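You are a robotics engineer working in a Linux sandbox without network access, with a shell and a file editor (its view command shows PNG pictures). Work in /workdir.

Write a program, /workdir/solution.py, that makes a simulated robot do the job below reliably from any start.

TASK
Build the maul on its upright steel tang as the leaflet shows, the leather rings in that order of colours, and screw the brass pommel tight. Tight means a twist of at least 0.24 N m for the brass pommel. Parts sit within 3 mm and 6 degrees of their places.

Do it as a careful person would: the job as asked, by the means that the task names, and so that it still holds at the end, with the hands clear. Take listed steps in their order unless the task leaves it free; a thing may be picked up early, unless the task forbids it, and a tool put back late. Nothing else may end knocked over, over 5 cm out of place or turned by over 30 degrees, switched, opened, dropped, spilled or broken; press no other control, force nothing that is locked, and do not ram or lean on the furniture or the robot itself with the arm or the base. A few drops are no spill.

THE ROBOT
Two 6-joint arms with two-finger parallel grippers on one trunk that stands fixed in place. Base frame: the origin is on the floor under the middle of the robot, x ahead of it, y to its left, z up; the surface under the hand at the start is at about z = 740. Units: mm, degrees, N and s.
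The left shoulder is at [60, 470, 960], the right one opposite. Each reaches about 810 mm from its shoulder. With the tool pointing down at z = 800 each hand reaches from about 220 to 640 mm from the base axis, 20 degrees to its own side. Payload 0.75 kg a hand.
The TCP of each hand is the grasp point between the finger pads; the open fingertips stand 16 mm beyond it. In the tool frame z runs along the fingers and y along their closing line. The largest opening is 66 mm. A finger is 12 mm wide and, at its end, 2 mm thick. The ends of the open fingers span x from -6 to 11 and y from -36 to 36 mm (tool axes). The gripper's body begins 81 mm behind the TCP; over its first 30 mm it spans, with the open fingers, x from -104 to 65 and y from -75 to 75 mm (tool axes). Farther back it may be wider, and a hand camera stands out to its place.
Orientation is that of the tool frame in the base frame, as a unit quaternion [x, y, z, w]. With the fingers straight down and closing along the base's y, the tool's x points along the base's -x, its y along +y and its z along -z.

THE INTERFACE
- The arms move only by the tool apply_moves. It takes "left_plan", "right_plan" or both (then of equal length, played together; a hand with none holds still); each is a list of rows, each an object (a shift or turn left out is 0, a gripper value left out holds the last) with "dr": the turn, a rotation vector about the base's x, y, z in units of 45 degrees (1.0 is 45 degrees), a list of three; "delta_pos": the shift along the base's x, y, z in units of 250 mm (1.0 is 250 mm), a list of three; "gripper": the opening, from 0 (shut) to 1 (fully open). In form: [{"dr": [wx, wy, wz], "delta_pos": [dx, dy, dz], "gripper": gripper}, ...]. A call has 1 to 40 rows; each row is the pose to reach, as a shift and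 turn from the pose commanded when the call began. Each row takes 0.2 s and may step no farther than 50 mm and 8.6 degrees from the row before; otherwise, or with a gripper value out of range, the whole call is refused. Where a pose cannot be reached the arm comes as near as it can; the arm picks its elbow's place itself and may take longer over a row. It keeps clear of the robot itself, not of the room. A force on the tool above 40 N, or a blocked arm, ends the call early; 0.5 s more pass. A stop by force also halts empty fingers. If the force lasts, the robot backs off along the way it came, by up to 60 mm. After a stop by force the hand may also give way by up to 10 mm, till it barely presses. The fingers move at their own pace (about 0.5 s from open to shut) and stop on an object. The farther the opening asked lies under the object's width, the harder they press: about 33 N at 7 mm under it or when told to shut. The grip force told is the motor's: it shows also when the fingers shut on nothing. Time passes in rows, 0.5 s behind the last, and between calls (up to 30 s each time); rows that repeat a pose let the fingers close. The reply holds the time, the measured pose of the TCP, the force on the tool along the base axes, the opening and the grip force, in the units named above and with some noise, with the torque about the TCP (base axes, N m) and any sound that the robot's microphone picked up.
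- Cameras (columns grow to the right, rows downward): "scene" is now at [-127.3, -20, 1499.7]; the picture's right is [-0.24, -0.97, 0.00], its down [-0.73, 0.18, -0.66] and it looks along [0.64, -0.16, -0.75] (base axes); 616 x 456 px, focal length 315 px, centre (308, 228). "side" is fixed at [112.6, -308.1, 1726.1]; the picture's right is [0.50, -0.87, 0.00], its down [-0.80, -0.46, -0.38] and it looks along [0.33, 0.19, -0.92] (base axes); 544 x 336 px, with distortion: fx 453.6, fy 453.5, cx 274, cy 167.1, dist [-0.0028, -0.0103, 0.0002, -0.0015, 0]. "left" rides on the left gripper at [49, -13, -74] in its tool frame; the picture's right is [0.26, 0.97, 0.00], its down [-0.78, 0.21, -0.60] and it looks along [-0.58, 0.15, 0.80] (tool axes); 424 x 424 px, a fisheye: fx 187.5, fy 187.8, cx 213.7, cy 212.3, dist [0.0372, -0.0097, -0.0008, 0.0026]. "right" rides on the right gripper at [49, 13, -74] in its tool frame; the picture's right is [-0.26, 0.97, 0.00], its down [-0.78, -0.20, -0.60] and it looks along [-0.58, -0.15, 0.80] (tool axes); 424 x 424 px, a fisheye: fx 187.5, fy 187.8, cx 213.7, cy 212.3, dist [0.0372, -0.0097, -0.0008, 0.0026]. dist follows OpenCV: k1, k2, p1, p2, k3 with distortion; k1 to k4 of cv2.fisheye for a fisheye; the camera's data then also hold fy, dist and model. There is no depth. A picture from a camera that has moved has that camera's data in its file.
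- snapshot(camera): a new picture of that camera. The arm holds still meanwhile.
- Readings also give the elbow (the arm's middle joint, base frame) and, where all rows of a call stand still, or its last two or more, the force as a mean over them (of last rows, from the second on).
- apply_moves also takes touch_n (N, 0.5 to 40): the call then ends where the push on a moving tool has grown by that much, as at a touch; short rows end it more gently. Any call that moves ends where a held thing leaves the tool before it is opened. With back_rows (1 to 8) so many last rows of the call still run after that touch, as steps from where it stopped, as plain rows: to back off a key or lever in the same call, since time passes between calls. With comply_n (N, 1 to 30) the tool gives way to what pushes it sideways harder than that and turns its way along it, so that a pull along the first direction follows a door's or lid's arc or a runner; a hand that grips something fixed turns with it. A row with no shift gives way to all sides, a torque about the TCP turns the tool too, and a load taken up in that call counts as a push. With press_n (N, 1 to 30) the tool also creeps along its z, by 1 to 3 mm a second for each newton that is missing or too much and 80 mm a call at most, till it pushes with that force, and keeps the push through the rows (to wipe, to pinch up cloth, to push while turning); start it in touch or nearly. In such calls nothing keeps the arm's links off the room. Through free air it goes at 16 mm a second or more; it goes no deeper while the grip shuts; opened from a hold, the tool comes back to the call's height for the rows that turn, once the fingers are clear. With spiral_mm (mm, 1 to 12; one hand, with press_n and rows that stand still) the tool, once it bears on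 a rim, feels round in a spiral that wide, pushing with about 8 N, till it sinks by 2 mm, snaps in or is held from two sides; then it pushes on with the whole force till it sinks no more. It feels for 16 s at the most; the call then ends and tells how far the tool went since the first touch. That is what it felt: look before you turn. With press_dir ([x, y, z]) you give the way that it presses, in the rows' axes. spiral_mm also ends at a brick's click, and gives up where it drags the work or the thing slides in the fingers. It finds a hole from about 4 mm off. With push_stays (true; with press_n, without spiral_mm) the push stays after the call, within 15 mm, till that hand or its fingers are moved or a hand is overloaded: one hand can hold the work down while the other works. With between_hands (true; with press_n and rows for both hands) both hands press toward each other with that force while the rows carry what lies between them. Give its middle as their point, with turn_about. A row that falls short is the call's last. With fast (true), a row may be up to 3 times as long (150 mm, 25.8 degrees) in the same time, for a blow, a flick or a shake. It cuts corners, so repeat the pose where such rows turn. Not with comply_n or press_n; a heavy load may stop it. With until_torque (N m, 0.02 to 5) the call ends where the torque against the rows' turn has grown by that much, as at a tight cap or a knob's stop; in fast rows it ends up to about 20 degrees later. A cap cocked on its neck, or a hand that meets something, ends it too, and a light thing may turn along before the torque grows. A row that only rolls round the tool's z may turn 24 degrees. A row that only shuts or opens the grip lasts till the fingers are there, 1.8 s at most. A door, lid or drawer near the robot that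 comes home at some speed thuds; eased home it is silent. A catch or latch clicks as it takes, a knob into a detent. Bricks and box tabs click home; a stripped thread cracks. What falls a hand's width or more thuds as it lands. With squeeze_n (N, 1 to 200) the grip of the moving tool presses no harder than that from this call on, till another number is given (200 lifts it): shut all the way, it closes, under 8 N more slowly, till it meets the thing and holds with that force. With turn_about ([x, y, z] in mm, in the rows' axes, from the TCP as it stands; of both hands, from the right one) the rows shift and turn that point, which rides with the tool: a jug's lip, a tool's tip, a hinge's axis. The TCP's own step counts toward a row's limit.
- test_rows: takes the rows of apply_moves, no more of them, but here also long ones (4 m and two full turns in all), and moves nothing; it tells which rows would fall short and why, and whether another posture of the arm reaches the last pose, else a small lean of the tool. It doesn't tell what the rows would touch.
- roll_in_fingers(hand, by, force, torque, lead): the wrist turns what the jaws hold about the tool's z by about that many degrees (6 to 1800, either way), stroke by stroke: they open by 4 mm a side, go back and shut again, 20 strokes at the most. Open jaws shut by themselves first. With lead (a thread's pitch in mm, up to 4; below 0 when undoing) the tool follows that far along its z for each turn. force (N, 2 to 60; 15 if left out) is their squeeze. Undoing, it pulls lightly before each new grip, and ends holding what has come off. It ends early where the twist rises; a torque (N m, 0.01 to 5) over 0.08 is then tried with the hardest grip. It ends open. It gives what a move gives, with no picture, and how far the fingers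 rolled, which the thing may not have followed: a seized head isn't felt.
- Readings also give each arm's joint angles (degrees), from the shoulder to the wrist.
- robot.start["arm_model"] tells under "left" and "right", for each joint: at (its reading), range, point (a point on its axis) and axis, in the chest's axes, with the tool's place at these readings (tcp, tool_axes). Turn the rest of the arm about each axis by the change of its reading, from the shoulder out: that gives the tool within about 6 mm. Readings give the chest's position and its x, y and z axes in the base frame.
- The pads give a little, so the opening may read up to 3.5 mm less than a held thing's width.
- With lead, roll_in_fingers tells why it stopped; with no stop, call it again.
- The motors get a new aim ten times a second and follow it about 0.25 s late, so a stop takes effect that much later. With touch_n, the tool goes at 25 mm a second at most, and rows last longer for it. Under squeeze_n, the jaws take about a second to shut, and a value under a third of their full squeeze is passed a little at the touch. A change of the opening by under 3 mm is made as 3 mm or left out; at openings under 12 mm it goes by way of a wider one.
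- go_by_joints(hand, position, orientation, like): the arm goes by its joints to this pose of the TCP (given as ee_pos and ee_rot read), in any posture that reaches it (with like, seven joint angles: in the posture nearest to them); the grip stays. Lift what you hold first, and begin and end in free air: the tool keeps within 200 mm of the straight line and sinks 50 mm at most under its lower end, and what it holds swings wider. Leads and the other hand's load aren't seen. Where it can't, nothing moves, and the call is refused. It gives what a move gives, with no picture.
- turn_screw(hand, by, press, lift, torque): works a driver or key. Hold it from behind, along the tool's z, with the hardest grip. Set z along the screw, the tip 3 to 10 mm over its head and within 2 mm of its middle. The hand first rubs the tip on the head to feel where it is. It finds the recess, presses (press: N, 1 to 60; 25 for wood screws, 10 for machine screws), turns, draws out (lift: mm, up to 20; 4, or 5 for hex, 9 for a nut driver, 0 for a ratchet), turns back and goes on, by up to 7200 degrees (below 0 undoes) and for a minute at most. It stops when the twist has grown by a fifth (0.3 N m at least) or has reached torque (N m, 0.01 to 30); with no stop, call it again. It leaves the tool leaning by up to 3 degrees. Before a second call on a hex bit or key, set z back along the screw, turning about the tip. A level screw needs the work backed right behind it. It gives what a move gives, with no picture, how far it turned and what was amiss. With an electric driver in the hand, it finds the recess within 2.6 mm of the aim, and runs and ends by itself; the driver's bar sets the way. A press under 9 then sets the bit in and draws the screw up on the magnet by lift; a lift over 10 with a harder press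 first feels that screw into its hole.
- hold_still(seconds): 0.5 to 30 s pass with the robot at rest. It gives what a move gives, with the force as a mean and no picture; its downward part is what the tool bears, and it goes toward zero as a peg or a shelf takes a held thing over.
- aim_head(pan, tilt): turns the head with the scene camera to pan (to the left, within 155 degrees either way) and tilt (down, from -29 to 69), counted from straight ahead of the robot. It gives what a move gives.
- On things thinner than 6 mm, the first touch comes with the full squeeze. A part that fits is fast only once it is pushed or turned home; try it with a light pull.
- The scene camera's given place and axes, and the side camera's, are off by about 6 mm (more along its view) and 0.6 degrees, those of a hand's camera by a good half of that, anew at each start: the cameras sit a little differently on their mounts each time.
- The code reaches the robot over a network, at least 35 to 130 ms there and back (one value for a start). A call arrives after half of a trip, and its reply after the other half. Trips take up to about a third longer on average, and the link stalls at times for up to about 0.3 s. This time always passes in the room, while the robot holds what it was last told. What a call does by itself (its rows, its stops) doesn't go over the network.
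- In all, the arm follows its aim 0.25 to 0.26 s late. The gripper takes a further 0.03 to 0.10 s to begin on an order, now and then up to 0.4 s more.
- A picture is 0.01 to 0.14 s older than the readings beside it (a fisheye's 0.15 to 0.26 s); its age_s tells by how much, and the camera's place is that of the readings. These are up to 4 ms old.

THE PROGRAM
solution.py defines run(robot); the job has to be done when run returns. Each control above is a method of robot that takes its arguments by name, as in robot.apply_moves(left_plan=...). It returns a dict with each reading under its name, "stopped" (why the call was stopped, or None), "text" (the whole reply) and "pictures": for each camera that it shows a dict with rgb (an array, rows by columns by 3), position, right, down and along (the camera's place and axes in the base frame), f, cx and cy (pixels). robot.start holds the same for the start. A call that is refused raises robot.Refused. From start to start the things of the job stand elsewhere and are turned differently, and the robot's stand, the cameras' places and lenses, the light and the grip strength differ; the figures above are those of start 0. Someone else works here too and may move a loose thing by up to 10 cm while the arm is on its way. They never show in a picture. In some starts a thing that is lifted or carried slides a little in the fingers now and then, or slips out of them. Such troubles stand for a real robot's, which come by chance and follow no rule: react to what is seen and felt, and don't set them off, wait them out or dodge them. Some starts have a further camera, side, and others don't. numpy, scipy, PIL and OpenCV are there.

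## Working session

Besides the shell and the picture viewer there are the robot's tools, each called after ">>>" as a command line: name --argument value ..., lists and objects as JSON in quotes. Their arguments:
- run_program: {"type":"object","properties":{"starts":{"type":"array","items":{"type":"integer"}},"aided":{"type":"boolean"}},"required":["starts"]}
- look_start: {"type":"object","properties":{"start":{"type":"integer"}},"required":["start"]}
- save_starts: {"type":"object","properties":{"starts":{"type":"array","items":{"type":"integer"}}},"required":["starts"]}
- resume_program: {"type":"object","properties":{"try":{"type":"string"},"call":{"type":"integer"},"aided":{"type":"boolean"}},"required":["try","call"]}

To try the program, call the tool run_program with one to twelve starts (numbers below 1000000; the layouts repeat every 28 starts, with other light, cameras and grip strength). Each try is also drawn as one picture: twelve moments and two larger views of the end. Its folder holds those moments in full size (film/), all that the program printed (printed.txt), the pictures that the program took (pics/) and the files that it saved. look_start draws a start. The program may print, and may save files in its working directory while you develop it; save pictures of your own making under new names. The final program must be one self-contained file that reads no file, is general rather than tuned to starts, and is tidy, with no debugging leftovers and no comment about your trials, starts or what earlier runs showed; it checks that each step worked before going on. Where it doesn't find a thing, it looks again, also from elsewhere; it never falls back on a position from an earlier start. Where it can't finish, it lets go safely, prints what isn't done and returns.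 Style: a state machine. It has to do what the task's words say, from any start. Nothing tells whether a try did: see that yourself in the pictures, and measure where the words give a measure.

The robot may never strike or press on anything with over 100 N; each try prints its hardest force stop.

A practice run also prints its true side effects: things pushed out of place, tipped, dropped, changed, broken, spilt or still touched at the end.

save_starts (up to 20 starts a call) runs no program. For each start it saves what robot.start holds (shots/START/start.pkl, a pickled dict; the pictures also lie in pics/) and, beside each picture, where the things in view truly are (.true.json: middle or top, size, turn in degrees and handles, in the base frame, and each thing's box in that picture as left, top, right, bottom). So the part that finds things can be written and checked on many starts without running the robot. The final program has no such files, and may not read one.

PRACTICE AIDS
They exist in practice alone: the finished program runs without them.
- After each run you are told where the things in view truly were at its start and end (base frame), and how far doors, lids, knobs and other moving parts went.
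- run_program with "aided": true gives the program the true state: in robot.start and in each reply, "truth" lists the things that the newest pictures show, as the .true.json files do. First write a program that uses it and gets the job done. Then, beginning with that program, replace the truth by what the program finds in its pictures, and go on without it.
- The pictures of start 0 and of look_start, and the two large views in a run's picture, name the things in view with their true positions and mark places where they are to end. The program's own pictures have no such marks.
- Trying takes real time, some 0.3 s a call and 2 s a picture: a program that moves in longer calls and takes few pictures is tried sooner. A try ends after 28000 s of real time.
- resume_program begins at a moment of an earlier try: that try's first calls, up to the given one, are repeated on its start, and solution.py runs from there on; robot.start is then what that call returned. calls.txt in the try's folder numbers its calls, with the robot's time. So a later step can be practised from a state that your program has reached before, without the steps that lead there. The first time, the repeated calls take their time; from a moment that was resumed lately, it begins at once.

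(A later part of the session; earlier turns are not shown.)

```bash
cd /workdir; ls runs; ls runs/013_* -d; for n in 0 2 19 13; do d=$(ls -d runs/013_*_$n runs/013_*start$n 2>/dev/null | head -1); echo $d; done; cat fake.py | head -150
```

```text
003_start4
004_start0
005_start2
006_start23
006_start25
006_start9
007_start0
007_start2
007_start7
008_start0
008_start7
009_start2
010_start2
011_start2
012_start2
013_start0
013_start1
013_start13
013_start14
013_start18
013_start19
013_start2
013_start20
013_start21
013_start22
013_start26
013_start5
runs/013_start0
runs/013_start1
runs/013_start13
runs/013_start14
runs/013_start18
runs/013_start19
runs/013_start2
runs/013_start20
runs/013_start21
runs/013_start22
runs/013_start26
runs/013_start5
runs/013_start0
runs/013_start2
runs/013_start19
runs/013_start13
"""Kinematic stand-in with a crude ray-cast picture, only to catch Python errors and test planning."""
import pickle,json,glob,numpy as np,lib
from lib import *
COL=dict(black=(30,30,30),brown=(85,55,40),red=(140,42,42),white=(215,210,190),brass=(170,135,50),blue=(42,58,95),green=(50,85,60))
def truth_parts(s):
    s%=28
    al={(t['name'],tuple(t['centre'])):t for f in glob.glob(f'/workdir/shots/{s}/pics/*.true.json') for t in json.load(open(f))['things']}
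    tang=np.array([c for (n,c) in al if n=='maul tang'][0])*[1,1,0]
    full=max((json.load(open(f))['things'] for f in glob.glob(f'/workdir/shots/{s}/pics/*.true.json')),key=lambda L:sum('leather' in t['name'] for t in L))
    rings=[tuple(t['centre']) for t in full if 'leather' in t['name']]; assert len(rings)==8
    names='black brown brown white red white brown black'.split(); out=[]
    for (n,c),t in al.items():
        k={'maul head':HEAD,'brass collar':COLLAR,'brass pommel':POMMEL}.get(n)
        if 'leather' in n: k=RINGS[names[rings.index(c)]]
        if 'spare' in n: k=RINGS['green' if c[1]>tang[1] else 'blue']
        if k: p=np.array(c)-tang; out.append(Part(k,p,about(Y,t['tilt']*np.sign(p[0]))@Z))
    return tang,out
class Fake:
    class Refused(Exception): pass
    def __init__(s,n):
        s.start=pickle.load(open(f'/workdir/shots/{n}/start.pkl','rb')); s.tang,s.parts=truth_parts(n); s.t=0
        s.T={k:pose_of(Rotation.from_quat(s.start[k+'_ee_rot']).as_matrix(),s.start[k+'_ee_pos']) for k in ('left','right')}
        s.w={k:66. for k in s.T}; s.mount={k:inverse(s.T[k])@View(s.start['pictures'][k]).pose for k in s.T}; s.head=View(s.start['pictures']['scene']).pose; s.held={}; s.turned=0
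        s.start['truth']=[dict(name='maul tang',centre=s.tang+853*Z)]
    def reply(s):
        r=dict(s.start,stopped=None,text='',pictures={},time=s.t)
        for k,T in s.T.items():
            r[k+'_ee_pos']=T[:3,3].tolist(); r[k+'_ee_rot']=Rotation.from_matrix(T[:3,:3]).as_quat().tolist(); r[k+'_width']=s.w[k]
            sg=1 if k=='right' else -1
            r[k+'_joint angles']=np.insert(backward(shifted(T,[-60,470*sg,-960]))*[sg,1,1,sg,1,sg],2,0).tolist()
        return r
    def apply_moves(s,left_plan=None,right_plan=None,**kw):
        for k,pl in (('left',left_plan),('right',right_plan)):
            if not pl: continue
            assert len(pl)<=40; T0=s.T[k]; s.t+=.2*len(pl)+.5
            for row in pl:
                T=twisted(T0,np.r_[np.array(row.get('dr',[0,0,0]))*45,np.array(row.get('delta_pos',[0,0,0]))*250]); d=twist_to(T,s.T[k])
                assert length(d[:3])<8.6 and length(d[3:])<50,d
                s.T[k]=T
                if 'until_torque' in kw and k in s.held:
                    s.turned-=d[2]
                    if s.turned>2050: return dict(s.reply(),stopped='torque')
                if k in s.held: p,c,a=s.held[k]; p.centre=carry(T,c)-s.tang; p.axis=T[:3,:3]@a
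                if 'gripper' in row:
                    assert 0<=row['gripper']<=1
                    w=row['gripper']*66
                    if k in s.held and w>s.w[k]:
                        p=s.held.pop(k)[0]; p.axis=Z.copy()
                        if length(p.centre[:2])>6: p.centre[2]=MAT_Z+p.kind.height/2
                        elif p.kind is POMMEL: p.centre=(958.3-min(s.turned,2050)/360*1.25)*Z
                        else: p.centre=(SEAT_Z+sum(q.kind.height for q in s.parts if q is not p and length(q.centre[:2])<6)+p.kind.height/2)*Z
                    for p in s.parts:
                        if k not in s.held and p.distance(carry(T,[3.5,0,12])-s.tang)<2 and w<2*p.kind.radius:
                            s.held[k]=(p,carry(inverse(T),p.centre+s.tang),T[:3,:3].T@p.axis)
                    s.w[k]=2*s.held[k][0].kind.radius-1.5 if k in s.held else w
        return s.reply()
    def go_by_joints(s,hand,position,orientation,like=None):
        s.T[hand]=pose_of(Rotation.from_quat(orientation).as_matrix(),position); return s.reply()
    def hold_still(s,seconds): return s.reply()
    def aim_head(s,pan,tilt):
        s.head=pose_of(about(Z,pan)@about(Y,tilt)@np.array([[0,0,1],[-1,0,0],[0,-1,0.]]),s.head[:3,3]); return s.reply()
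    def snapshot(s,camera):
        p=dict(s.start['pictures'][camera]); T=s.head if camera=='scene' else s.T[camera]@s.mount[camera]
        p.update(position=T[:3,3],right=T[:3,0],down=T[:3,1],along=T[:3,2]); v=View(p); v.pose=shifted(v.pose,-s.tang)
        px=np.stack(np.indices(v.free.shape)[::-1],-1).astype(float); P=v.on_level(px,MAT_Z); im=np.zeros(P.shape,np.uint8); im[:]=(70,52,40)
        im[on_mat(P)]=(68,100,82)
        def hull(pts,c):
            if ((pts-v.eye)@v.pose[:3,2]).min()>5: cv2.fillConvexPoly(im,cv2.convexHull((v.project(pts)*16).astype(np.int32)),c,cv2.LINE_8,4)
        hull(grid((-45,45),(-45,45),(752,761)),(170,127,78))
        for q in sorted(s.parts+[Part(Kind('t','steel',5,192),857*Z,Z)],key=lambda q:-length(q.centre-v.eye)):
            e=unit(np.cross(q.axis,[.3,.9,.1])); c=about(q.axis,np.arange(0,360,10))@e*q.kind.radius
            hull(q.surface(),COL.get(q.kind.colour,(150,150,155)))
            if q.kind.colour!='steel' and q.kind is not POMMEL and not q.threaded: hull(q.circle(HOLE_RADIUS,q.kind.height/2*np.sign((v.eye-q.centre)@q.axis),24),tuple(int(x*.5) for x in COL[q.kind.colour]))
        if camera!='scene':
            for f in finger_points(np.vstack([FINGERTIP]),s.w[camera]): hull(carry(s.T[camera],f)-s.tang,(20,20,20))
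        p['rgb']=cv2.GaussianBlur(im,(0,0),.7); tr=[dict(name='maul tang',centre=s.tang+853*Z)]+[dict(name={'head':'maul head','collar':'brass collar','pommel':'brass pommel'}.get(q.kind.name,'spare ring' if q.kind.colour in('blue','green') else 'leather ring'),centre=q.centre+s.tang,tilt=0,yaw=0) for q in s.parts]
        return dict(stopped=None,text='',pictures={camera:p},truth=tr)
if __name__=='__main__':
    import sys,os,solution; os.chdir('/tmp'); S=solution.Stiction; S.DROOP=S.SLACK_BY_LOAD=0*S.DROOP; S.SLACK=0*S.SLACK+.03
    solution.find_card=lambda v: pose_of(np.eye(3),[200,0,TABLE_Z]); solution.read_ring=lambda v,c,k: solution.RINGS['black brown brown white red white brown black'.split()[k-3]]
    for n in sys.argv[1:]: solution.run(Fake(int(n)))
```

```bash
cd /workdir; for n in 0 2; do echo == $n; awk '/^screw/{f=1} f' runs/013_start$n/trace.txt | cut -c1-220 | sed -e 's/array//g' | tail -62; done
```

```text
== 0
screw [call 70, 107 s]
     stroke True yaw -83 off [ 0.3  0.   0.8 -0.9  0.7  1.4] [7.8 6.1 1.5] [-0.12, 0.04, 0.11] w 33.80 [(([  0.,   0., 957.]), 0, 15.0)]
     stroke True yaw -83 off [ 0.4 -0.1  0.8 -1.2  0.3  1.6] [ 0.  -0.8  0.9] [0.03, -0.1, 0.09] w 33.40 [(([  0.,  -1., 957.]), 0, 140.0)]
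     stroke True yaw -84 off [ 0.1  0.2  0.3 -0.6 -0.3 -1.3] [8.1 5.3 1. ] [-0.12, 0.21, 0.08] w 33.40 [(([  0.,  -1., 956.]), 0, -100.0)]
     stroke True yaw -84 off [ 0.1  0.   0.2  0.6  0.1 -1. ] [7.  5.4 0. ] [-0.22, 0.31, 0.14] w 33.40 [(([  2.,  -1., 955.]), 1, 20.0)]
     stroke True yaw -84 off [-0.2  0.1  0.4  0.3  1.  -0.4] [7.8 5.3 1.6] [-0.15, 0.23, 0.13] w 33.40 [(([  1.,  -1., 954.]), 0, 141.0)]
     stroke True yaw -84 off [ 0.1  0.   0.6 -0.6  0.1 -1.5] [ 5.7  4.2 -4.4] [0.1, -0.37, 0.1] w 33.40 [(([  0.,   0., 953.]), 0, -99.0)]
     stroke True yaw -84 off [ 0.1  0.   0.2 -1.2  0.9 -0.2] [8.  5.  0.8] [-0.04, 0.26, 0.1] w 33.40 [(([  0.,   0., 952.]), 0, 21.0)]
     stroke True yaw -84 off [ 0.  -0.1  0.6 -0.9  0.7 -1.5] [ 7.7  5.5 -0.9] [0.2, -0.1, 0.11] w 33.60 [(([  0.,   0., 952.]), 0, 141.0)]
     stroke True yaw -83 off [ 0.1  0.   1.  -0.4  1.  -0.4] [7.4 5.5 0.1] [0.08, 0.06, 0.3] w 33.40 [(([  1.,   1., 951.]), 0, -98.0)]
   >> call 128 apply_moves stopped in row 6 (right hand): the torque grew by the amount asked; the commanded pose is now the measured one ['stopped in row 6 (right hand): the torque grew by the amount asked; the commande
     stroke False yaw 141 off [  -0.3   -0.2 -134.    -2.7    5.8    0. ] [-1.5 -0.9  0.3] [0.01, -0.06, -0.09] w 33.80 [(([  1.,   1., 951.]), 0, -111.0)]
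   >> call 135 apply_moves stopped in row 5 (right hand): the torque grew by the amount asked; the commanded pose is now the measured one ['stopped in row 5 (right hand): the torque grew by the amount asked; the commande
     stroke False yaw 143 off [   0.1   -0.7 -132.1   -2.9    5.1    0.2] [0.5 0.8 0.3] [-0.08, -0.01, -0.13] w 33.60 [(([  0.,   0., 951.]), 0, -111.0)]
check_pommel [call 137, 339 s]
   stacked pommel [ -0.2  -0.4 953.8] 0 s0.89 err [-0.2 -0.4  2.8] tilt 0
   open -12 at -12.20 off [-1.7 -1.6 -1.7] [-7.  -6.  -1.4] [0.03, -0.13, 0.12] 48.50 [(([  0.,   0., 951.]), 0, -111.0)]
   open -6 at -6.23 off [-0.4 -0.7 -1.5] [ 3.6  1.8 -0.9] [-0.04, 0.09, -0.09] 48.50 [(([  0.,   0., 951.]), 0, -111.0)]
   open -3 at -3.51 off [ 0.1 -0.6 -1.4] [ 4.4  3.7 -0.7] [-0.07, 0.01, -0.07] 48.50 [(([  0.,   0., 951.]), 0, -111.0)]
   undo -1 at -1.33 off [-0.1 -0.5 -1.2] [ 2.2  2.1 -0.6] [-0.09, 0.09, -0.05] 34.00 [(([  1.,  -1., 951.]), 0, -108.0)]
   undo 1 at 0.44 off [ 0.2 -0.2 -1.1] [5.2 5.8 0.3] [-0.1, 0.09, -0.13] 34.00 [(([  1.,  -1., 951.]), 0, -107.0)]
   undo 3 at 2.04 off [ 0.6 -0.  -1.1] [6.4 6.7 1. ] [-0.07, 0.0, -0.45] 34.00 [(([  1.,  -1., 951.]), 0, -105.0)]
   undo 5 at 3.96 off [-0.6 -1.  -1.1] [ 3.4  2.5 -0.6] [-0.1, -0.02, -0.47] 34.00 [(([  0.,  -2., 951.]), 1, -103.0)]
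   undo 8 at 6.75 off [-0.4 -1.  -1.2] [-2.3 -1.3  1.7] [0.05, -0.12, -0.49] 34.00 [(([  0.,  -2., 951.]), 0, -101.0)]
   undo 12 at 11.11 off [-0.7 -1.  -1.2] [-6.5 -4.7 -0.2] [0.11, -0.2, -0.38] 34.00 [(([  0.,  -2., 951.]), 0, -96.0)]
   undo 18 at 17.26 off [-0.4 -0.1 -1.3] [-4.2 -2.5 -0.3] [0.15, -0.17, -0.3] 34.00 [(([  1.,   0., 951.]), 0, -91.0)]
   undo 26 at 25.31 off [-0.4  0.8 -1.1] [-1.6 -2.3  0.4] [0.17, -0.09, -0.19] 34.00 [(([  1.,   0., 951.]), 0, -83.0)]
   do 22 at 21.93 off [-0.8 -0.2 -1.3] [-5.1 -4.2 -0.3] [0.13, -0.11, 0.15] 34.00 [(([  0.,  -1., 951.]), 0, -86.0)]
   do 16 at 16.39 off [-0.9  0.7 -1.3] [1.2 1.3 1.9] [-0.08, 0.03, 0.17] 33.80 [(([  0.,   0., 951.]), 0, -90.0)]
   do 10 at 10.23 off [-1.1  0.3 -1.1] [-5.8 -4.4  0.2] [0.08, -0.21, 0.21] 33.40 [(([ -1.,  -1., 951.]), 0, -90.0)]
   do 6 at 6.53 off [-1.   0.5 -1.1] [-2.8 -1.7 -0.5] [0.01, -0.05, 0.28] 33.40 [(([ -1.,  -1., 951.]), 0, -94.0)]
   do 3 at 3.49 off [-1.2  0.3 -1.1] [-4.2 -3.  -0.1] [0.09, -0.17, 0.28] 33.40 [(([ -1.,  -1., 951.]), 0, -97.0)]
   do 0 at 0.44 off [-1.1  0.4 -1.2] [-0.6 -0.7  1. ] [-0.1, 0.11, 0.34] 33.40 [(([ -1.,   0., 951.]), 0, -100.0)]
   do -3 at -2.42 off [-1.3  0.5 -1.3] [-5.4 -4.3  0. ] [-0.03, -0.22, 0.42] 33.40 [(([ -1.,   0., 951.]), 0, -102.0)]
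   do -6 at -5.39 off [-1.5  0.4 -1.3] [-6.3 -4.7  0.4] [0.23, -0.09, 0.45] 33.40 [(([ -1.,  -1., 951.]), 0, -105.0)]
   do -10 at -9.40 off [-1.6  0.5 -1.2] [ 3.3  2.4 -0.5] [-0.01, 0.11, 0.44] 33.40 [(([ -1.,   0., 951.]), 0, -109.0)]
   do -15 at -13.62 off [-2.   0.5 -0.9] [-5.8 -3.6 -5.4] [0.2, -0.27, 0.74] 33.40 [(([ -3.,  -1., 951.]), 1, -111.0)]
   do -22 at -20.92 off [-1.8  0.4 -0.6] [-5.  -3.9 -3.3] [0.22, -0.25, 0.54] 34.00 [(([ -5.,  -1., 951.]), 1, -111.0)]
   do -30 at -29.88 off [ 0.  -1.3 -0.2] [-2.7 -1.1  0. ] [0.21, -0.1, 0.14] 33.20 [(([ -7.,  -2., 951.]), 2, -110.0)]
   open -15 at -15.12 off [2.1 0.6 2.9] [6.7 4.1 0.5] [-0.01, 0.07, -0.09] 48.10 [(([  0.,   0., 951.]), 0, -109.0)]
   open 10 at 9.72 off [ 0.6  0.9 -0.7] [8.7 6.3 0.6] [-0.01, 0.08, -0.1] 48.10 [(([  0.,   0., 951.]), 0, -109.0)]
   open 0 at 0.08 off [-1.3 -0.5 -0.3] [-5.4 -2.8 -2.5] [-0.01, -0.11, 0.06] 48.10 [(([  0.,   0., 951.]), 0, -109.0)]
   open -6 at -6.11 off [-1.4 -0.8 -1.4] [-6.  -3.8 -1.4] [0.02, -0.04, 0.06] 48.10 [(([  0.,   0., 951.]), 0, -109.0)]
finish [call 173, 397 s]
== 2
screw [call 262, 600 s]
   !! Trouble('the fingers do not close on the pommel')
recover [call 272, 617 s]
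choose [call 275, 621 s]
screw [call 275, 621 s]
   !! Trouble('the fingers do not close on the pommel')
recover [call 285, 638 s]
choose [call 288, 641 s]
screw [call 288, 641 s]
   !! Trouble('the fingers do not close on the pommel')
recover [call 297, 658 s]
choose [call 300, 661 s]
screw [call 300, 661 s]
   !! Trouble('the fingers do not close on the pommel')
recover [call 310, 677 s]
choose [call 313, 681 s]
screw [call 313, 681 s]
   !! Trouble('the fingers do not close on the pommel')
recover [call 323, 698 s]
choose [call 326, 701 s]
screw [call 326, 701 s]
   !! Trouble('the fingers do not close on the pommel')
recover [call 336, 718 s]
choose [call 339, 721 s]
screw [call 339, 721 s]
   !! Trouble('the fingers do not close on the pommel')
recover [call 348, 737 s]
choose [call 351, 740 s]
screw [call 351, 740 s]
   !! Trouble('the fingers do not close on the pommel')
recover [call 360, 757 s]
choose [call 363, 760 s]
screw [call 363, 760 s]
   !! Trouble('the fingers do not close on the pommel')
   open -12 at -12.62 off [2.  1.8 1.3] [-4.3 -4.5 -0.5] [0.04, -0.02, 0.04] 48.20 [(([  0.,  47., 950.]), 14, 6.0)]
   open -6 at -5.58 off [-3.   0.9 -1. ] [ 5.7  5.1 -1.9] [-0.05, 0.08, -0.06] 48.20 [(([  0.,  48., 950.]), 14, 6.0)]
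   open -3 at -2.38 off [1.4 3.4 3.2] [-6.1 -4.3 -1.8] [0.0, -0.07, -0.01] 48.20 [(([  0.,  48., 950.]), 14, 6.0)]
   undo -1 at -1.12 off [-2.5 -1.4 -3.6] [ 5.7  6.2 -2. ] [0.06, -0.07, -0.06] 0.00 [(([  0.,  48., 950.]), 14, 6.0)]
   undo 1 at 1.12 off [2.5 2.8 2.6] [-5.8 -2.9  0.3] [-0.07, 0.07, -0.03] 0.00 [(([  0.,  48., 950.]), 14, 6.0)]
   undo 3 at 2.90 off [-2.5 -1.3 -4.4] [ 6.9  5.8 -1.1] [-0.03, 0.04, -0.03] 0.00 [(([  0.,  48., 950.]), 14, 6.0)]
   undo 5 at 5.00 off [1.9 0.2 0.8] [-7.  -2.8  0. ] [-0.05, 0.04, -0.02] 0.00 [(([  0.,  48., 950.]), 14, 6.0)]
   undo 8 at 7.65 off [ 0.8 -0.1 -1.4] [-5.  -2.4  0.5] [0.0, -0.01, -0.03] 0.00 [(([  0.,  48., 950.]), 14, 6.0)]
   undo 12 at 11.62 off [ 1.5 -0.8 -1.8] [-7.  -2.1 -0.1] [0.03, -0.03, -0.09] 0.00 [(([  0.,  48., 950.]), 14, 6.0)]
   undo 18 at 17.50 off [ 0.8 -1.2 -3.3] [-6.5 -4.4 -1. ] [0.07, -0.02, -0.07] 0.00 [(([  0.,  48., 950.]), 14, 6.0)]
   undo 26 at 25.47 off [ 1.2 -2.1 -5. ] [-7.1 -3.4  0.4] [0.0, -0.05, -0.07] 0.00 [(([  0.,  48., 950.]), 14, 6.0)]
   do 22 at 19.13 off [ 0.3 -4.3 -5.1] [ 8.2  4.4 -1.9] [-0.02, 0.06, 0.07] 0.00 [(([  0.,  48., 950.]), 14, 6.0)]
   do 16 at 13.96 off [-0.4 -5.4 -4.8] [ 7.1  3.9 -1.5] [-0.02, 0.06, 0.1] 0.00 [(([  0.,  48., 950.]), 14, 6.0)]
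   do 10 at 8.38 off [ 0.4 -4.7 -3.5] [ 7.8  5.1 -1.1] [-0.02, 0.06, 0.07] 0.00 [(([  0.,  48., 950.]), 14, 6.0)]
   do 6 at 4.41 off [-0.8 -3.2 -3.8] [ 4.   2.4 -1.4] [-0.09, 0.05, 0.07] 0.00 [(([  0.,  48., 950.]), 14, 6.0)]
   do 3 at 1.49 off [4.  2.1 9.2] [ 2.7 -0.2 -2.7] [-0.11, 0.08, 0.06] 0.00 [(([  0.,  48., 950.]), 14, 6.0)]
   do 0 at -1.19 off [-3.  -2.7 -5.7] [1.2 0.2 1.7] [0.05, -0.1, 0.03] 0.00 [(([  0.,  48., 950.]), 14, 6.0)]
   do -3 at -4.04 off [2.8 2.5 5. ] [-6.4 -6.4 -1.1] [0.06, -0.07, 0.05] 0.00 [(([  0.,  48., 950.]), 14, 6.0)]
   do -6 at -7.09 off [-2.9 -2.7 -8.7] [-0.3 -1.   1.3] [0.02, -0.04, 0.06] 0.00 [(([  0.,  48., 950.]), 14, 6.0)]
   do -10 at -10.89 off [1.4 1.7 1.7] [-5.2 -5.7  0.4] [0.02, -0.04, 0.02] 0.00 [(([  0.,  48., 950.]), 14, 6.0)]
   do -15 at -15.58 off [0.9 3.  2.7] [-4.  -5.3 -0.1] [0.08, -0.04, 0.08] 0.00 [(([  0.,  48., 950.]), 14, 6.0)]
   do -22 at -22.73 off [1.2 3.3 4.3] [-5.7 -5.6  0.5] [0.02, 0.03, 0.04] 0.00 [(([  0.,  48., 950.]), 14, 6.0)]
   do -30 at -30.50 off [2.1 3.4 3.4] [-5.2 -5.9  0. ] [0.02, 0.01, 0.07] 0.00 [(([  0.,  48., 950.]), 14, 6.0)]
   open -15 at -14.28 off [-2.   2.4 -0.7] [ 5.4  6.3 -0.6] [-0.01, 0.02, -0.09] 48.20 [(([  0.,  50., 949.]), 15, 6.0)]
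   open 10 at 9.71 off [ 0.8 -0.3 -1. ] [-5.8 -3.3  0.4] [0.0, -0.05, -0.06] 48.20 [(([  0.,  50., 949.]), 15, 6.0)]
   open 0 at -1.26 off [-1.1 -1.7 -1.2] [ 5.9  3.8 -0.9] [-0.03, 0.03, 0.03] 48.20 [(([  0.,  50., 949.]), 15, 6.0)]
   open -6 at -7.17 off [0.8 1.4 1.2] [-4.1 -5.8  0.2] [0.07, -0.05, 0.08] 48.20 [(([  0.,  50., 949.]), 15, 6.0)]
finish [call 408, 842 s]
```

```bash
cd /workdir; for n in 2 5 13 18; do echo == $n; awk '/^screw/{f=1} /^(check_pommel|recover)/{if(f)exit} f' runs/013_start$n/trace.txt | cut -c1-170 | sed -e 's/array//g' | tail -26; done; echo; grep -A28 '^check_pommel' runs/013_start5/trace.txt | cut -c1-170 | sed -e 's/array//g' | head -32
```

```text
== 2
screw [call 80, 114 s]
     stroke True yaw -25 off [ 0.2 -0.3 -0.6  1.9 -1.6  2.1] [ -7.8 -10.6  -0.2] [-0.17, -0.1, 0.01] w 34.20 [(([  4.,  -2., 958.]), 1, -121.0)]
     stroke True yaw -25 off [ 0.3  0.1  0.2 -0.4 -0.3  2.2] [ -6.4 -10.3   2.1] [0.14, -0.28, 0.02] w 33.60 [(([  0.,   0., 957.]), 0, 112.0)]
     stroke True yaw -26 off [ 0.7 -0.5 -1.3  3.3 -2.8  2.2] [ -7.5 -10.7   1.1] [-0.22, 0.01, 0.08] w 33.60 [(([  4.,  -2., 957.]), 1, -12.0)]
     stroke True yaw -25 off [ 0.4 -0.  -0.6 -0.2 -0.9  0.3] [ -8.1 -10.8  -0.3] [-0.24, 0.08, 0.07] w 33.80 [(([  0.,  -1., 957.]), 0, -136.0)]
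     stroke True yaw -25 off [ 0.6  0.  -0.7  1.8 -2.4 -0.7] [-5.4 -9.  -0.8] [-0.28, -0.09, 0.08] w 34.20 [(([  3.,  -2., 956.]), 1, 97.0)]
     stroke True yaw -26 off [ 0.6 -0.1 -0.8  1.2 -1.5  0.2] [ -8.  -11.2   0.2] [-0.24, -0.09, 0.05] w 34.40 [(([  3.,  -2., 956.]), 1, -29.0)]
     stroke True yaw -25 off [ 0.6  0.1 -0.6  1.1 -0.4  0.6] [ -8.6 -11.2  -1.7] [-0.16, -0.05, 0.08] w 33.80 [(([  1.,   0., 955.]), 0, -157.0)]
     stroke True yaw -25 off [ 0.7 -0.3 -0.5  2.  -2.1  0.1] [ -8.4 -10.8   0.7] [-0.17, -0.11, 0.07] w 33.60 [(([  3.,  -2., 955.]), 1, 78.0)]
     stroke True yaw -25 off [ 0.5  0.  -0.6  1.  -1.8  0.1] [ -7.8 -11.7  -0.7] [-0.15, -0.09, 0.05] w 34.00 [(([  2.,  -2., 955.]), 1, -47.0)]
     stroke True yaw -24 off [ 0.5  0.4  0.3 -1.4  0.5 -0.1] [ -6.7 -10.4   0.4] [0.22, -0.18, 0.09] w 34.40 [(([ -1.,   1., 954.]), 0, -173.0)]
     stroke True yaw -25 off [ 0.6  0.3 -0.4  0.3  0.1  0.6] [ -6.8 -11.   -0.1] [0.07, -0.18, 0.08] w 34.20 [(([  0.,   1., 953.]), 0, 60.0)]
     stroke True yaw -25 off [ 0.6  0.6  0.1 -0.3  0.2 -1.4] [ -6.8 -10.6   0.5] [0.07, -0.22, 0.04] w 33.60 [(([  0.,   1., 953.]), 0, -67.0)]
     stroke True yaw -25 off [ 0.6  0.1  0.2 -0.6  0.2  4.6] [ -7.4 -11.1   0.2] [0.07, -0.01, 0.1] w 33.60 [(([  0.,   1., 953.]), 0, 170.0)]
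     stroke True yaw -25 off [ 0.4  0.2 -0.4 -0.1  0.3 -0.2] [ -8.1 -10.6  -0.6] [0.03, -0.14, 0.04] w 33.80 [(([  0.,   1., 952.]), 0, 45.0)]
     stroke True yaw -25 off [ 0.3  0.1 -0.1  1.7 -0.6  0.4] [ -7.9 -12.2  -1. ] [-0.05, -0.05, 0.06] w 34.20 [(([  3.,  -1., 952.]), 1, -80.0)]
     stroke True yaw -25 off [ 0.7 -0.2 -0.2  1.1 -0.5  2.9] [ -8.2 -12.   -0.9] [-0.21, -0.06, 0.02] w 34.40 [(([  2.,   0., 951.]), 1, 154.0)]
     stroke True yaw -25 off [ 0.7  0.6  0.2 -0.1  0.  -0.4] [ -9.6 -12.3   0. ] [-0.22, 0.16, 0.14] w 34.00 [(([  0.,   0., 951.]), 0, 27.0)]
   >> call 176 apply_moves stopped in row 34 (right hand): the held thing left the tool; the commanded pose is now the measured one ['stopped in row 34 (right hand): the 
     stroke False yaw -24 off [ 1.7 -1.2  1.2  1.5  2.5  9. ] [4.3 5.3 1.3] [0.01, 0.08, 0.02] w 0.00 [(([-32.,  19., 951.]), 11, 7.0)]
   !! Trouble('the fingers do not close on the pommel')
== 5
     stroke True yaw 0 off [ 0.6  0.3  0.1  0.7 -0.7  0.6] [-6.7 -9.2  0. ] [0.09, -0.15, 0.07] w 33.40 [(([  0.,   0., 956.]), 0, -76.0)]
     stroke True yaw 0 off [ 0.4  0.4  0.2  0.1  0.1 -0.4] [1.8 0.4 2.7] [-0.02, 0.2, 0.04] w 34.20 [(([  0.,   1., 956.]), 0, -153.0)]
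     stroke True yaw 0 off [ 0.8 -0.2 -0.5  1.1  0.3 -0.2] [3.  3.6 3.1] [-0.1, 0.12, 0.0] w 33.80 [(([  1.,   1., 956.]), 0, 131.0)]
     stroke True yaw 0 off [ 0.5  0.1 -0.4  1.1 -0.1 -0.1] [-0.9 -2.2  1.3] [-0.19, 0.03, 0.13] w 33.80 [(([  1.,   1., 955.]), 0, 51.0)]
     stroke True yaw 0 off [ 0.6 -0.1 -0.8  0.  -1.3  0.8] [-7.4 -9.4  1. ] [-0.12, -0.09, 0.02] w 34.60 [(([  1.,   0., 955.]), 0, -27.0)]
     stroke True yaw 0 off [ 0.8  0.2 -0.4  1.4 -1.1  1.1] [-5.6 -9.4  0.7] [-0.03, -0.19, 0.12] w 33.40 [(([  2.,   0., 955.]), 1, -106.0)]
     stroke True yaw 0 off [ 0.6  0.1 -0.1 -0.7  0.5  0.3] [-7.5 -9.9  0.4] [0.0, 0.05, 0.1] w 34.20 [(([  0.,   2., 955.]), 0, 175.0)]
     stroke True yaw 0 off [ 0.7  0.2 -0.8  1.3 -0.7 -0.3] [-6.8 -9.3 -0.5] [-0.1, -0.11, 0.07] w 33.80 [(([  2.,   0., 954.]), 0, 99.0)]
     stroke True yaw 0 off [ 0.8  0.2 -0.6  0.2  0.3 -0.7] [-6.8 -7.6 -0.3] [0.06, -0.02, 0.08] w 33.80 [(([  1.,   1., 954.]), 0, 18.0)]
     stroke True yaw 0 off [ 0.5  0.2 -0.4 -0.2 -0.2 -1.7] [-8.2 -9.5  0.3] [0.15, -0.03, 0.15] w 34.60 [(([  0.,   1., 954.]), 0, -61.0)]
     stroke True yaw 0 off [ 0.3  0.2 -0.1 -0.8  1.2 -3.4] [-7.3 -9.2  0.6] [0.12, 0.08, 0.13] w 33.40 [(([  0.,   2., 954.]), 1, -137.0)]
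     stroke True yaw 0 off [ 0.6  0.2 -0.3  0.6 -0.3  0.5] [-6.4 -7.4  0.6] [0.05, -0.09, 0.11] w 34.20 [(([  1.,   1., 953.]), 0, 144.0)]
     stroke True yaw 0 off [ 0.7  0.4 -0.2  0.3 -0.2 -1. ] [-6.1 -8.3 -0.4] [0.1, -0.08, 0.02] w 34.20 [(([  1.,   1., 953.]), 0, 67.0)]
     stroke True yaw 0 off [ 0.4 -0.4 -0.4  1.4  0.3  0.9] [-7.7 -8.7 -0.8] [-0.01, -0.09, 0.04] w 33.80 [(([  2.,   1., 953.]), 1, -13.0)]
     stroke True yaw 0 off [ 0.5 -0.1 -0.5  1.7 -0.7 -1.2] [ -7.2 -10.1   0.7] [0.03, -0.09, 0.09] w 34.20 [(([  1.,   0., 952.]), 0, -91.0)]
     stroke True yaw 0 off [ 0.4 -0.1 -0.   0.6 -0.4  0.2] [-5.1 -8.2 -0.4] [0.08, -0.03, 0.08] w 33.40 [(([  0.,   1., 952.]), 0, -167.0)]
     stroke True yaw 0 off [ 0.6 -0.2 -0.6  1.2 -0.8 -0.1] [-7.6 -8.7  0.6] [0.08, -0.05, 0.11] w 34.20 [(([  2.,   0., 952.]), 0, 113.0)]
     stroke True yaw 0 off [ 0.6  0.2 -0.7  0.7 -0.9 -0.4] [-8.2 -8.9 -0.4] [0.09, -0.01, 0.04] w 34.20 [(([  0.,   0., 951.]), 0, 36.0)]
     stroke True yaw 0 off [ 0.6 -0.2 -0.5  0.4 -0.6  0.7] [-6.8 -9.2  0.3] [0.05, -0.09, 0.13] w 33.40 [(([  1.,   0., 951.]), 0, -44.0)]
     stroke True yaw 0 off [ 0.7  0.1 -0.9  1.6 -1.2  0.8] [-7.3 -9.3 -1. ] [0.04, -0.11, 0.04] w 34.60 [(([  2.,  -1., 951.]), 1, -123.0)]
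     stroke True yaw 0 off [ 0.6 -0.1 -0.3  0.8 -0.4 -0.4] [-6.8 -9.7 -0.2] [0.09, -0.03, 0.18] w 33.80 [(([ -1.,   0., 951.]), 0, -173.0)]
     stroke True yaw 0 off [ 0.5 -0.4 -0.6  4.6 -3.9  2.7] [-6.7 -9.3 -0.5] [-0.02, -0.09, 0.2] w 30.00 [(([-12.,  -2., 952.]), 4, -172.0)]
   >> call 201 apply_moves stopped in row 9 (right hand): the torque grew by the amount asked; the commanded pose is now the measured one ['stopped in row 9 (right hand):
     stroke False yaw 44 off [ 0.1  0.1 44.4  3.1 -2.4  0.5] [ 0.3  0.8 -0.1] [-0.02, -0.18, -0.01] w 33.40 [(([ -2.,  -1., 951.]), 1, -172.0)]
   >> call 208 apply_moves stopped in row 9 (right hand): the torque grew by the amount asked; the commanded pose is now the measured one ['stopped in row 9 (right hand):
     stroke False yaw 49 off [-0.8 -0.1 49.8 -2.5 -6.5  3.3] [-7.8 -3.8 -0.9] [0.05, -0.1, -0.06] w 33.80 [(([ -4.,  -1., 951.]), 1, -173.0)]
== 13
screw [call 75, 117 s]
     stroke True yaw -46 off [ 0.3 -0.1  0.5  1.4  0.3  3. ] [-8.2 -9.   0.1] [0.07, -0.02, 0.16] w 33.60 [(([  2.,   2., 958.]), 1, 91.0)]
     stroke True yaw -45 off [ 0.4  0.3  0.7 -0.6  0.5  1.5] [-9.4 -9.4 -0.3] [0.09, -0.06, 0.08] w 34.60 [(([  1.,   1., 957.]), 0, -77.0)]
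     stroke True yaw -45 off [ 0.6  0.6  0.8 -0.7  1.2 -0.7] [-8.2 -9.7  0.8] [0.12, -0.18, 0.16] w 33.40 [(([  1.,   2., 957.]), 1, 118.0)]
     stroke True yaw -45 off [ 0.5  0.5  0.7  0.   0.  -0.9] [ -8.9 -10.1  -0.5] [0.18, -0.03, 0.14] w 34.40 [(([  1.,   1., 956.]), 0, -50.0)]
     stroke True yaw -46 off [ 0.7  0.5  0.5  0.1  1.3 -1.4] [-8.8 -9.6 -3.4] [0.19, -0.09, 0.17] w 33.60 [(([  2.,   1., 956.]), 1, 146.0)]
     stroke True yaw -46 off [ 0.3  0.4  0.3 -0.1 -0.8  0. ] [ -9.1 -10.7  -0.4] [0.09, 0.06, 0.13] w 34.40 [(([  0.,   1., 955.]), 0, -22.0)]
     stroke True yaw -46 off [ 0.7  0.3  0.3 -0.8  0.7  0. ] [ -8.8 -10.2   0.1] [0.1, 0.04, 0.13] w 34.00 [(([  1.,   2., 954.]), 0, 172.0)]
     stroke True yaw -46 off [ 0.4  0.6  0.3 -1.   2.3 -0.1] [ -8.7 -10.6   0.2] [-0.08, -0.07, 0.13] w 33.80 [(([  0.,   4., 954.]), 1, 3.0)]
     stroke True yaw -45 off [ 0.5  0.7  1.2 -0.7  0.8 -0.8] [-7.  -9.1 -1.4] [0.17, -0.03, 0.16] w 34.40 [(([  0.,   2., 953.]), 1, -164.0)]
     stroke True yaw -46 off [ 0.4  0.5  0.3  0.6 -0.4 -0.6] [ -8.5 -10.6  -0.1] [-0.02, -0.1, 0.11] w 33.40 [(([  1.,   1., 953.]), 0, 28.0)]
     stroke True yaw -46 off [ 0.2  0.5  0.2 -0.2  0.6 -0.1] [-8.3 -9.6 -1.3] [0.04, 0.15, 0.14] w 34.40 [(([  0.,   2., 952.]), 1, -140.0)]
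     stroke True yaw -46 off [ 0.6  0.4  0.6 -0.8  1.4  0.1] [-7.8 -9.8 -0.5] [0.12, -0.11, 0.13] w 33.60 [(([  1.,   2., 951.]), 1, 57.0)]
     stroke True yaw -46 off [ 0.4  0.7  0.4 -0.6  1.8 -1.4] [ -8.7 -11.7  -0.2] [0.05, 0.0, 0.34] w 34.40 [(([  1.,   2., 951.]), 1, -102.0)]
   >> call 146 apply_moves stopped in row 3 (right hand): the torque grew by the amount asked; the commanded pose is now the measured one ['stopped in row 3 (right hand):
     stroke False yaw 120 off [ -0.1   0.1 166.8   2.5  -5.   -0. ] [-12.   -5.3  -3.9] [0.08, -0.2, -0.11] w 33.80 [(([  1.,   1., 951.]), 1, -101.0)]
   >> call 153 apply_moves stopped in row 10 (right hand): the torque grew by the amount asked; the commanded pose is now the measured one ['stopped in row 10 (right hand
     stroke False yaw 84 off [ -2.4   0.5 131.   -5.8  -1.7   1.8] [-5.4 -2.   0.5] [0.03, -0.16, -0.08] w 33.60 [(([ -6.,  -3., 951.]), 2, -102.0)]
   >> call 160 apply_moves stopped in row 11 (right hand): the torque grew by the amount asked; the commanded pose is now the measured one ['stopped in row 11 (right hand
     stroke False yaw 87 off [ -2.4   0.8 133.6  -4.6 -13.7  -4.1] [-6.6 -3.2 -2.1] [-0.05, -0.1, -0.05] w 33.40 [(([ -4.,   0., 951.]), 1, -101.0)]
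   >> call 167 apply_moves stopped in row 19 (right hand): the held thing left the tool; the commanded pose is now the measured one ['heard: thud', 'stopped in row 19 (ri
     stroke False yaw 32 off [ -3.3  -0.7  79.2 -12.2 -10.9  -0.1] [-2.3 -3.1  1.3] [0.05, -0.06, 0.06] w 0.00 [(([-173., -101.,  769.]), 91, -58.0)]
   !! Trouble('the fingers do not close on the pommel')
== 18

check_pommel [call 210, 496 s]
   stacked pommel [ -0.   -0.5 950.7] 0 s0.92 err [-0.  -0.5 -0.3] tilt 0
   open -12 at -12.29 off [ 1.4 -1.8 -0.2] [-6.1 -6.5  0.9] [0.06, -0.06, 0.05] 48.60 [(([  0.,   0., 951.]), 0, -172.0)]
   open -6 at -6.60 off [ 2.  -1.2 -6.3] [ 7.7  7.9 -2. ] [-0.03, 0.09, -0.05] 48.60 [(([  0.,   0., 951.]), 0, -172.0)]
   open -3 at -3.17 off [ 1.8 -2.1 -6.8] [ 7.1  8.7 -0.7] [-0.05, 0.09, -0.07] 48.60 [(([  0.,   0., 951.]), 0, -172.0)]
   undo -1 at -1.20 off [ 1.1 -2.3 -6.3] [ 5.4  3.5 -1.7] [-0.15, 0.14, -0.06] 34.60 [(([  1.,  -3., 951.]), 1, -170.0)]
   undo 1 at 0.70 off [ 1.  -2.2 -6.4] [ 0.5  0.6 -2.3] [-0.1, 0.0, 0.01] 34.60 [(([  1.,  -3., 951.]), 1, -168.0)]
   undo 3 at 2.62 off [ 0.7 -2.6 -6.1] [-3.2 -0.3 -2.9] [-0.06, -0.04, -0.28] 34.60 [(([  1.,  -3., 951.]), 1, -168.0)]
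   undo 5 at 4.82 off [-0.2 -2.8 -5.8] [-2.6 -0.8 -3.3] [-0.09, 0.03, -0.26] 34.60 [(([  0.,  -3., 951.]), 1, -168.0)]
   undo 8 at 8.03 off [ 0.8 -2.  -5.6] [-8.2 -4.8 -0.2] [-0.02, -0.07, -0.27] 34.20 [(([  1.,  -2., 951.]), 1, -168.0)]
   undo 12 at 12.04 off [ 0.4 -1.9 -5.7] [-9.9 -5.   0.5] [-0.07, -0.08, -0.11] 33.80 [(([  1.,  -2., 951.]), 1, -168.0)]
   undo 18 at 17.89 off [ 0.7 -2.2 -5.8] [-9.  -4.9  0.3] [-0.1, -0.13, -0.38] 33.40 [(([  1.,  -3., 951.]), 1, -168.0)]
   undo 26 at 25.70 off [ 0.7 -2.1 -5.6] [-9.4 -5.4 -0.2] [-0.08, -0.19, -0.4] 33.40 [(([  1.,  -3., 951.]), 1, -160.0)]
   do 22 at 22.43 off [-0.6  0.6 -6. ] [11.4  7.2  0.4] [0.06, -0.16, 0.11] 33.40 [(([  0.,   0., 951.]), 0, -164.0)]
   do 16 at 16.81 off [-0.5  0.6 -5.9] [10.5  5.4 -0.3] [0.05, 0.04, 0.4] 33.40 [(([  0.,   0., 951.]), 0, -169.0)]
   do 10 at 10.79 off [-0.4  1.3 -6.1] [10.8  5.9  0.3] [0.0, 0.1, 0.51] 33.40 [(([ -1.,   0., 951.]), 0, -173.0)]
   do 6 at 6.79 off [ 0.   1.2 -6.1] [8.9 5.1 0.2] [0.02, -0.09, 0.52] 33.80 [(([ -1.,  -1., 951.]), 0, -173.0)]
   do 3 at 3.62 off [ 0.2  1.8 -6.1] [ 9.8  6.5 -0.2] [0.06, 0.02, 0.53] 33.80 [(([ -2.,  -1., 951.]), 1, -173.0)]
   do 0 at 0.57 off [ 0.   1.2 -5.9] [ 9.8  6.1 -0.1] [0.07, -0.11, 0.43] 33.80 [(([ -3.,  -2., 951.]), 1, -173.0)]
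   do -3 at -2.71 off [ 0.2  0.2 -5.7] [9.6 6.6 0.3] [0.0, -0.1, 0.08] 33.40 [(([ -4.,  -3., 951.]), 2, -173.0)]
   do -6 at -5.95 off [-0.6 -2.5 -5.6] [-5.2 -5.8 -4.8] [0.04, -0.1, 0.16] 33.10 [(([ -6.,  -6., 952.]), 3, -172.0)]
   do -10 at -10.29 off [ 1.2 -2.6 -5.6] [-6.1 -8.3  0.4] [-0.02, -0.03, 0.29] 32.70 [(([ -6.,  -6., 952.]), 3, -173.0)]
   do -15 at -14.90 off [-1.  -1.1 -5.6] [-5.5 -7.1 -0.3] [0.05, -0.05, 0.38] 33.10 [(([-10.,  -5., 952.]), 3, -172.0)]
   do -22 at -22.08 off [ 0.2 -2.  -5.6] [-5.5 -8.2 -0.6] [0.09, 0.0, 0.23] 30.80 [(([-13.,  -6., 952.]), 4, -172.0)]
   do -30 at -30.16 off [ 0.4 -0.5 -5.3] [-4.  -7.   0.6] [0.1, 0.01, 0.2] 30.80 [(([-15.,  -2., 952.]), 5, -172.0)]
   open -15 at -15.84 off [ 1.  -2.  -4.3] [ 7.   9.  -2.2] [-0.04, 0.05, -0.1] 48.60 [(([  0.,   0., 951.]), 0, -171.0)]
   open 10 at 10.08 off [0.7 0.2 0.5] [-6.8 -3.8  0.4] [0.0, -0.03, -0.06] 48.60 [(([  0.,   0., 951.]), 0, -171.0)]
   open 0 at 0.03 off [ 0.2 -0.6 -6.7] [ 8.8  6.  -0.8] [-0.09, 0.1, 0.01] 48.60 [(([  0.,   0., 951.]), 0, -171.0)]
   open -6 at -6.10 off [ 1.5 -1.1 -0.7] [-0.7 -1.1 -1.9] [0.03, -0.04, 0.06] 48.60 [(([  0.,   0., 951.]), 0, -171.0)]
```

```bash
cd /workdir; for n in 18 22 26; do echo == $n; grep -m1 -B26 -A3 'steps farther' runs/013_start$n/trace.txt | cut -c1-170 | sed -e 's/array//g'; done
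```

```text
== 18
   held pommel [ -1.8   2.5 977.8] 3 s0.83 err [-2.8  2.5  1.8] tilt 0 change [-1.9  1.5  1.5]
   held pommel [ -0.9   0.4 969.4] 1 s0.76 err [-3.9  2.4  1.4] tilt 2 change [-0.7  0.4  0.3]
     c [  1.6  -0.6 954.9] off [ 1.5 -0.6  5.9] [-0.8  0.2  4.8]
     c [  2.5  -1.6 954.2] off [ 2.4 -1.5 10.1] [ 2.5 -2.7  5.7]
     c [  4.6  -1.9 953.2] off [ 4.4 -1.7 14.1] [ 4.9 -3.6  7.8]
   held pommel [  1.9  -0.6 975.9] 12 s0.47 err [-3.1  2.4 -1.1] tilt 8 change [ 1.6 -0.5 -1.6]
lay_down [call 78, 126 s]
   held pommel [ -0.3   0.8 975.5] 17 s0.53 err [-4.3  3.8 -1.5] tilt 8 change [-2.1  1.4 -0.4]
   held pommel [-98.4 181.4 811.3] 25 s0.76 err [-1.4 -0.6  1.3] tilt 25 change [1.2 3.1 1.1]
   + white ring [130.1 179.7 752.1] 24 s0.56 err [132.1 -14.3  -5.9] tilt 0
     c [-98.9 182.9 759.2] off [ 0.  -0.2  2.8] [-6.2  3.7  4.9]
choose [call 86, 140 s]
approach [call 86, 140 s] left pommel [-101.7  179.1  763. ] 0 s0.73 err [0.3 1.1 0. ] tilt 0 direct merit 61.38 yaw 30 tilt 40
pick [call 89, 144 s] left pommel [-102.3  177.9  763. ] 0 s0.67 err [-0.3 -0.1  0. ] tilt 0 direct merit 61.13 yaw 29 tilt 40
   width 33.70 held [2.3 0.  9.6]
thread [call 97, 154 s]
   held pommel [ -0.6   2.2 978.1] 1 s0.92 err [-2.6  2.2  2.1] tilt 0 change [-1.2  1.   0.3]
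   held pommel [ -1.8   0.4 970.6] 1 s0.80 err [-2.8  2.4  0.6] tilt 1 change [-0.6  0.4  0.3]
     c [  1.3  -0.2 954.2] off [ 1.2 -0.2  5.2] [10.9 -7.9  0.8]
     c [  3.8  -1.8 954.5] off [ 3.6 -1.6 10.4] [ 6.2 -3.8  8.1]
     c [  4.6  -1.8 954. ] off [ 4.3 -1.6 14.9] [ 2.3 -0.7  7.1]
   held pommel [  0.5  -0.2 979.9] 4 s0.64 err [-3.5  2.8  0.9] tilt 2 change [-0.  -0.   0.1]
   held pommel [ -0.5   0.5 973.1] 1 s0.56 err [-3.5  2.5  1.1] tilt 3 change [-0.6  0.4  0.2]
     c [  0.6  -0.3 954.9] off [ 0.5 -0.3  5.9] [-1.9  0.8  3.7]
     c [  2.6  -1.  955.1] off [ 2.4 -0.9 11. ] [ 3.1 -2.4  6.9]
     c [  3.7  -1.9 955.3] off [ 3.4 -1.7 16.2] [-0.9  0.6  8.1]
   !! Refused('row 1 steps farther than a row can; nothing moved')
recover [call 116, 179 s]
   !! Refused('row 1 steps farther than a row can; nothing moved')
recover [call 116, 179 s]
== 22
     c [ -0.4   0.3 945.2] off [-0.4  0.3  1.2] [1.  0.7 3.1]
lower [call 126, 209 s]
     c [  1.2   0.5 870.2] off [1.2 0.5 2.2] [0.4 0.7 2.7]
     c [  1.5   0.2 856.5] off [1.5 0.3 1.5] [0.4 0.3 2.3]
inspect [call 130, 217 s]
   stacked brown ring [  0.4   0.1 861.7] 0 s0.72 err [-0.6  0.1 -0.3] tilt 0
choose [call 131, 217 s]
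approach [call 131, 217 s] right brown ring [-200.4   51.1  754.5] 33 s0.56 err [ -4.4 -48.9   0.5] tilt 42 direct merit 62.80 yaw -174 tilt 2
   - brown ring [-200.4   51.1  754.5] 33 s0.56 err [ -4.4 -48.9   0.5] tilt 42
   - brown ring [-200.7  -52.8  754.7] 33 s0.49 err [ 5.3 93.2 -0.3] tilt 90
choose [call 135, 228 s]
approach [call 135, 228 s] left brown ring [-26.7 345.9 758. ] 0 s0.89 err [-0.7 -0.1  0. ] tilt 0 direct merit 44.47 yaw -108 tilt 55
   + black ring [-274.5   88.7  746. ] 0 s0.76 err [-78.5 -11.3  -8. ] tilt 42
   + white ring [130.4 266.  752.5] 24 s0.50 err [155.4  -4.   -5.5] tilt 0
   + brown ring [130.3 311.2 754.7] 29 s0.49 err [156.3 -34.8  -3.3] tilt 0
   + white ring [-202.9  212.3  752. ] 16 s0.49 err [ -6.9 112.3  -2. ] tilt 42
   + white ring [-180.8  243.4  767.8] 90 s0.46 err [-110.8   59.4    9.8] tilt 0
   - brown ring [128.4 231.8 754.2] 34 s0.54 err [153.4 -38.2  -3.8] tilt 0
pick [call 140, 249 s] left brown ring [-23.5 343.9 757.9] 0 s0.96 err [ 2.5 -2.1 -0.1] tilt 0 direct merit 45.45 yaw -107 tilt 54
   width 28.70 held [ 5.1  0.  13.2]
thread [call 149, 260 s]
   held brown ring [  2.1  -0.8 971.2] 3 s0.88 err [ 1.1 -3.8 -1.8] tilt 0 change [ 0.4 -0.8 -0.6]
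   held brown ring [  0.5  -1.4 960. ] 1 s0.94 err [ 1.5 -4.4 -1. ] tilt 3 change [ 0.2 -0.6 -0.1]
     c [  0.1  -1.3 951.4] off [ 0.  -1.2  2.3] [ 3.7 -4.1  4.6]
     c [  1.   -1.4 951.4] off [ 0.8 -1.2  7.1] [ 3.4 -4.8  6.6]
     c [  1.4  -1.7 951.2] off [ 1.2 -1.5 11.9] [ 3.  -4.4  8.1]
   !! Refused('row 1 steps farther than a row can; nothing moved')
recover [call 158, 276 s]
   !! Refused('row 1 steps farther than a row can; nothing moved')
recover [call 158, 276 s]
== 26
approach [call 175, 307 s] right white ring [-144.2  136.5  758. ] 0 s0.97 err [-0.2 -0.5 -0. ] tilt 0 direct merit 63.46 yaw 24 tilt 34
   + head [127.9 143.3 779. ] 90 s0.47 err [127.9 144.3 -20. ] tilt 0
   + brown ring [133.9 204.  758. ] 0 s0.60 err [158.9 -66.    0. ] tilt 0
pick [call 178, 313 s] right white ring [-143.5  137.5  758. ] 0 s1.00 err [ 0.5  0.5 -0. ] tilt 0 direct merit 63.35 yaw 23 tilt 34
   width 30.30 held [ 5.3  0.  13. ]
thread [call 184, 321 s]
   held white ring [ -2.   -0.5 973.1] 0 s0.68 err [-0.  -0.5 -0.9] tilt 0 change [ 0.4 -0.   0. ]
   held white ring [  0.1   0.7 968. ] 0 s0.70 err [ 0.1 -0.3 -0. ] tilt 0 change [-0.  0.  0.]
     c [  0.7   0.  948.4] off [ 0.7  0.  -0.6] [0.9 0.6 2.7]
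     c [  0.4  -0.1 944.1] off [ 0.5 -0.1  0.1] [1.3 0.8 2. ]
lower [call 192, 331 s]
     c [  0.3   0.5 892.1] off [0.2 0.5 0.1] [ 0.4 -0.5  2.3]
     c [  0.    0.5 879.8] off [0.1 0.5 0.8] [ 0.4 -0.9  2.4]
inspect [call 196, 338 s]
   stacked white ring [  0.   -0.2 885.6] 0 s0.72 err [ 0.  -0.2 -0.4] tilt 0
choose [call 197, 338 s]
approach [call 197, 338 s] left red ring [-67.  347.6 758. ] 0 s0.89 err [ 0.  -0.4  0. ] tilt 0 direct merit 42.37 yaw -108 tilt 60
   - brown ring [133.9 204.  758. ] 0 s0.60 err [158.9 -66.    0. ] tilt 0
pick [call 201, 352 s] left red ring [-68.8 345.9 758. ] 0 s0.96 err [-1.8 -2.1 -0. ] tilt 0 direct merit 43.16 yaw -107 tilt 59
   width 30.90 held [ 5.1 -0.  13.2]
thread [call 207, 360 s]
   held red ring [  2.1  -1.9 971.5] 1 s0.92 err [ 1.1 -3.9 -1.5] tilt 1 change [ 1.8 -2.9  0.3]
   held red ring [  0.3  -0.8 964.7] 3 s0.93 err [ 2.3 -4.8 -1.3] tilt 0 change [ 0.5 -0.3 -0.7]
     c [  2.5  -0.3 951.9] off [ 2.3 -0.2  2.7] [ 2.2 -3.6  4.3]
     c [  1.9  -1.3 951.7] off [ 1.7 -1.1  7.4] [ 3.2 -2.7  8.6]
     c [  1.6  -1.  951.8] off [ 1.4 -0.8 12.4] [-5.2  5.4  8.2]
   !! Refused('row 1 steps farther than a row can; nothing moved')
recover [call 216, 375 s]
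   !! Refused('row 1 steps farther than a row can; nothing moved')
recover [call 216, 375 s]
```

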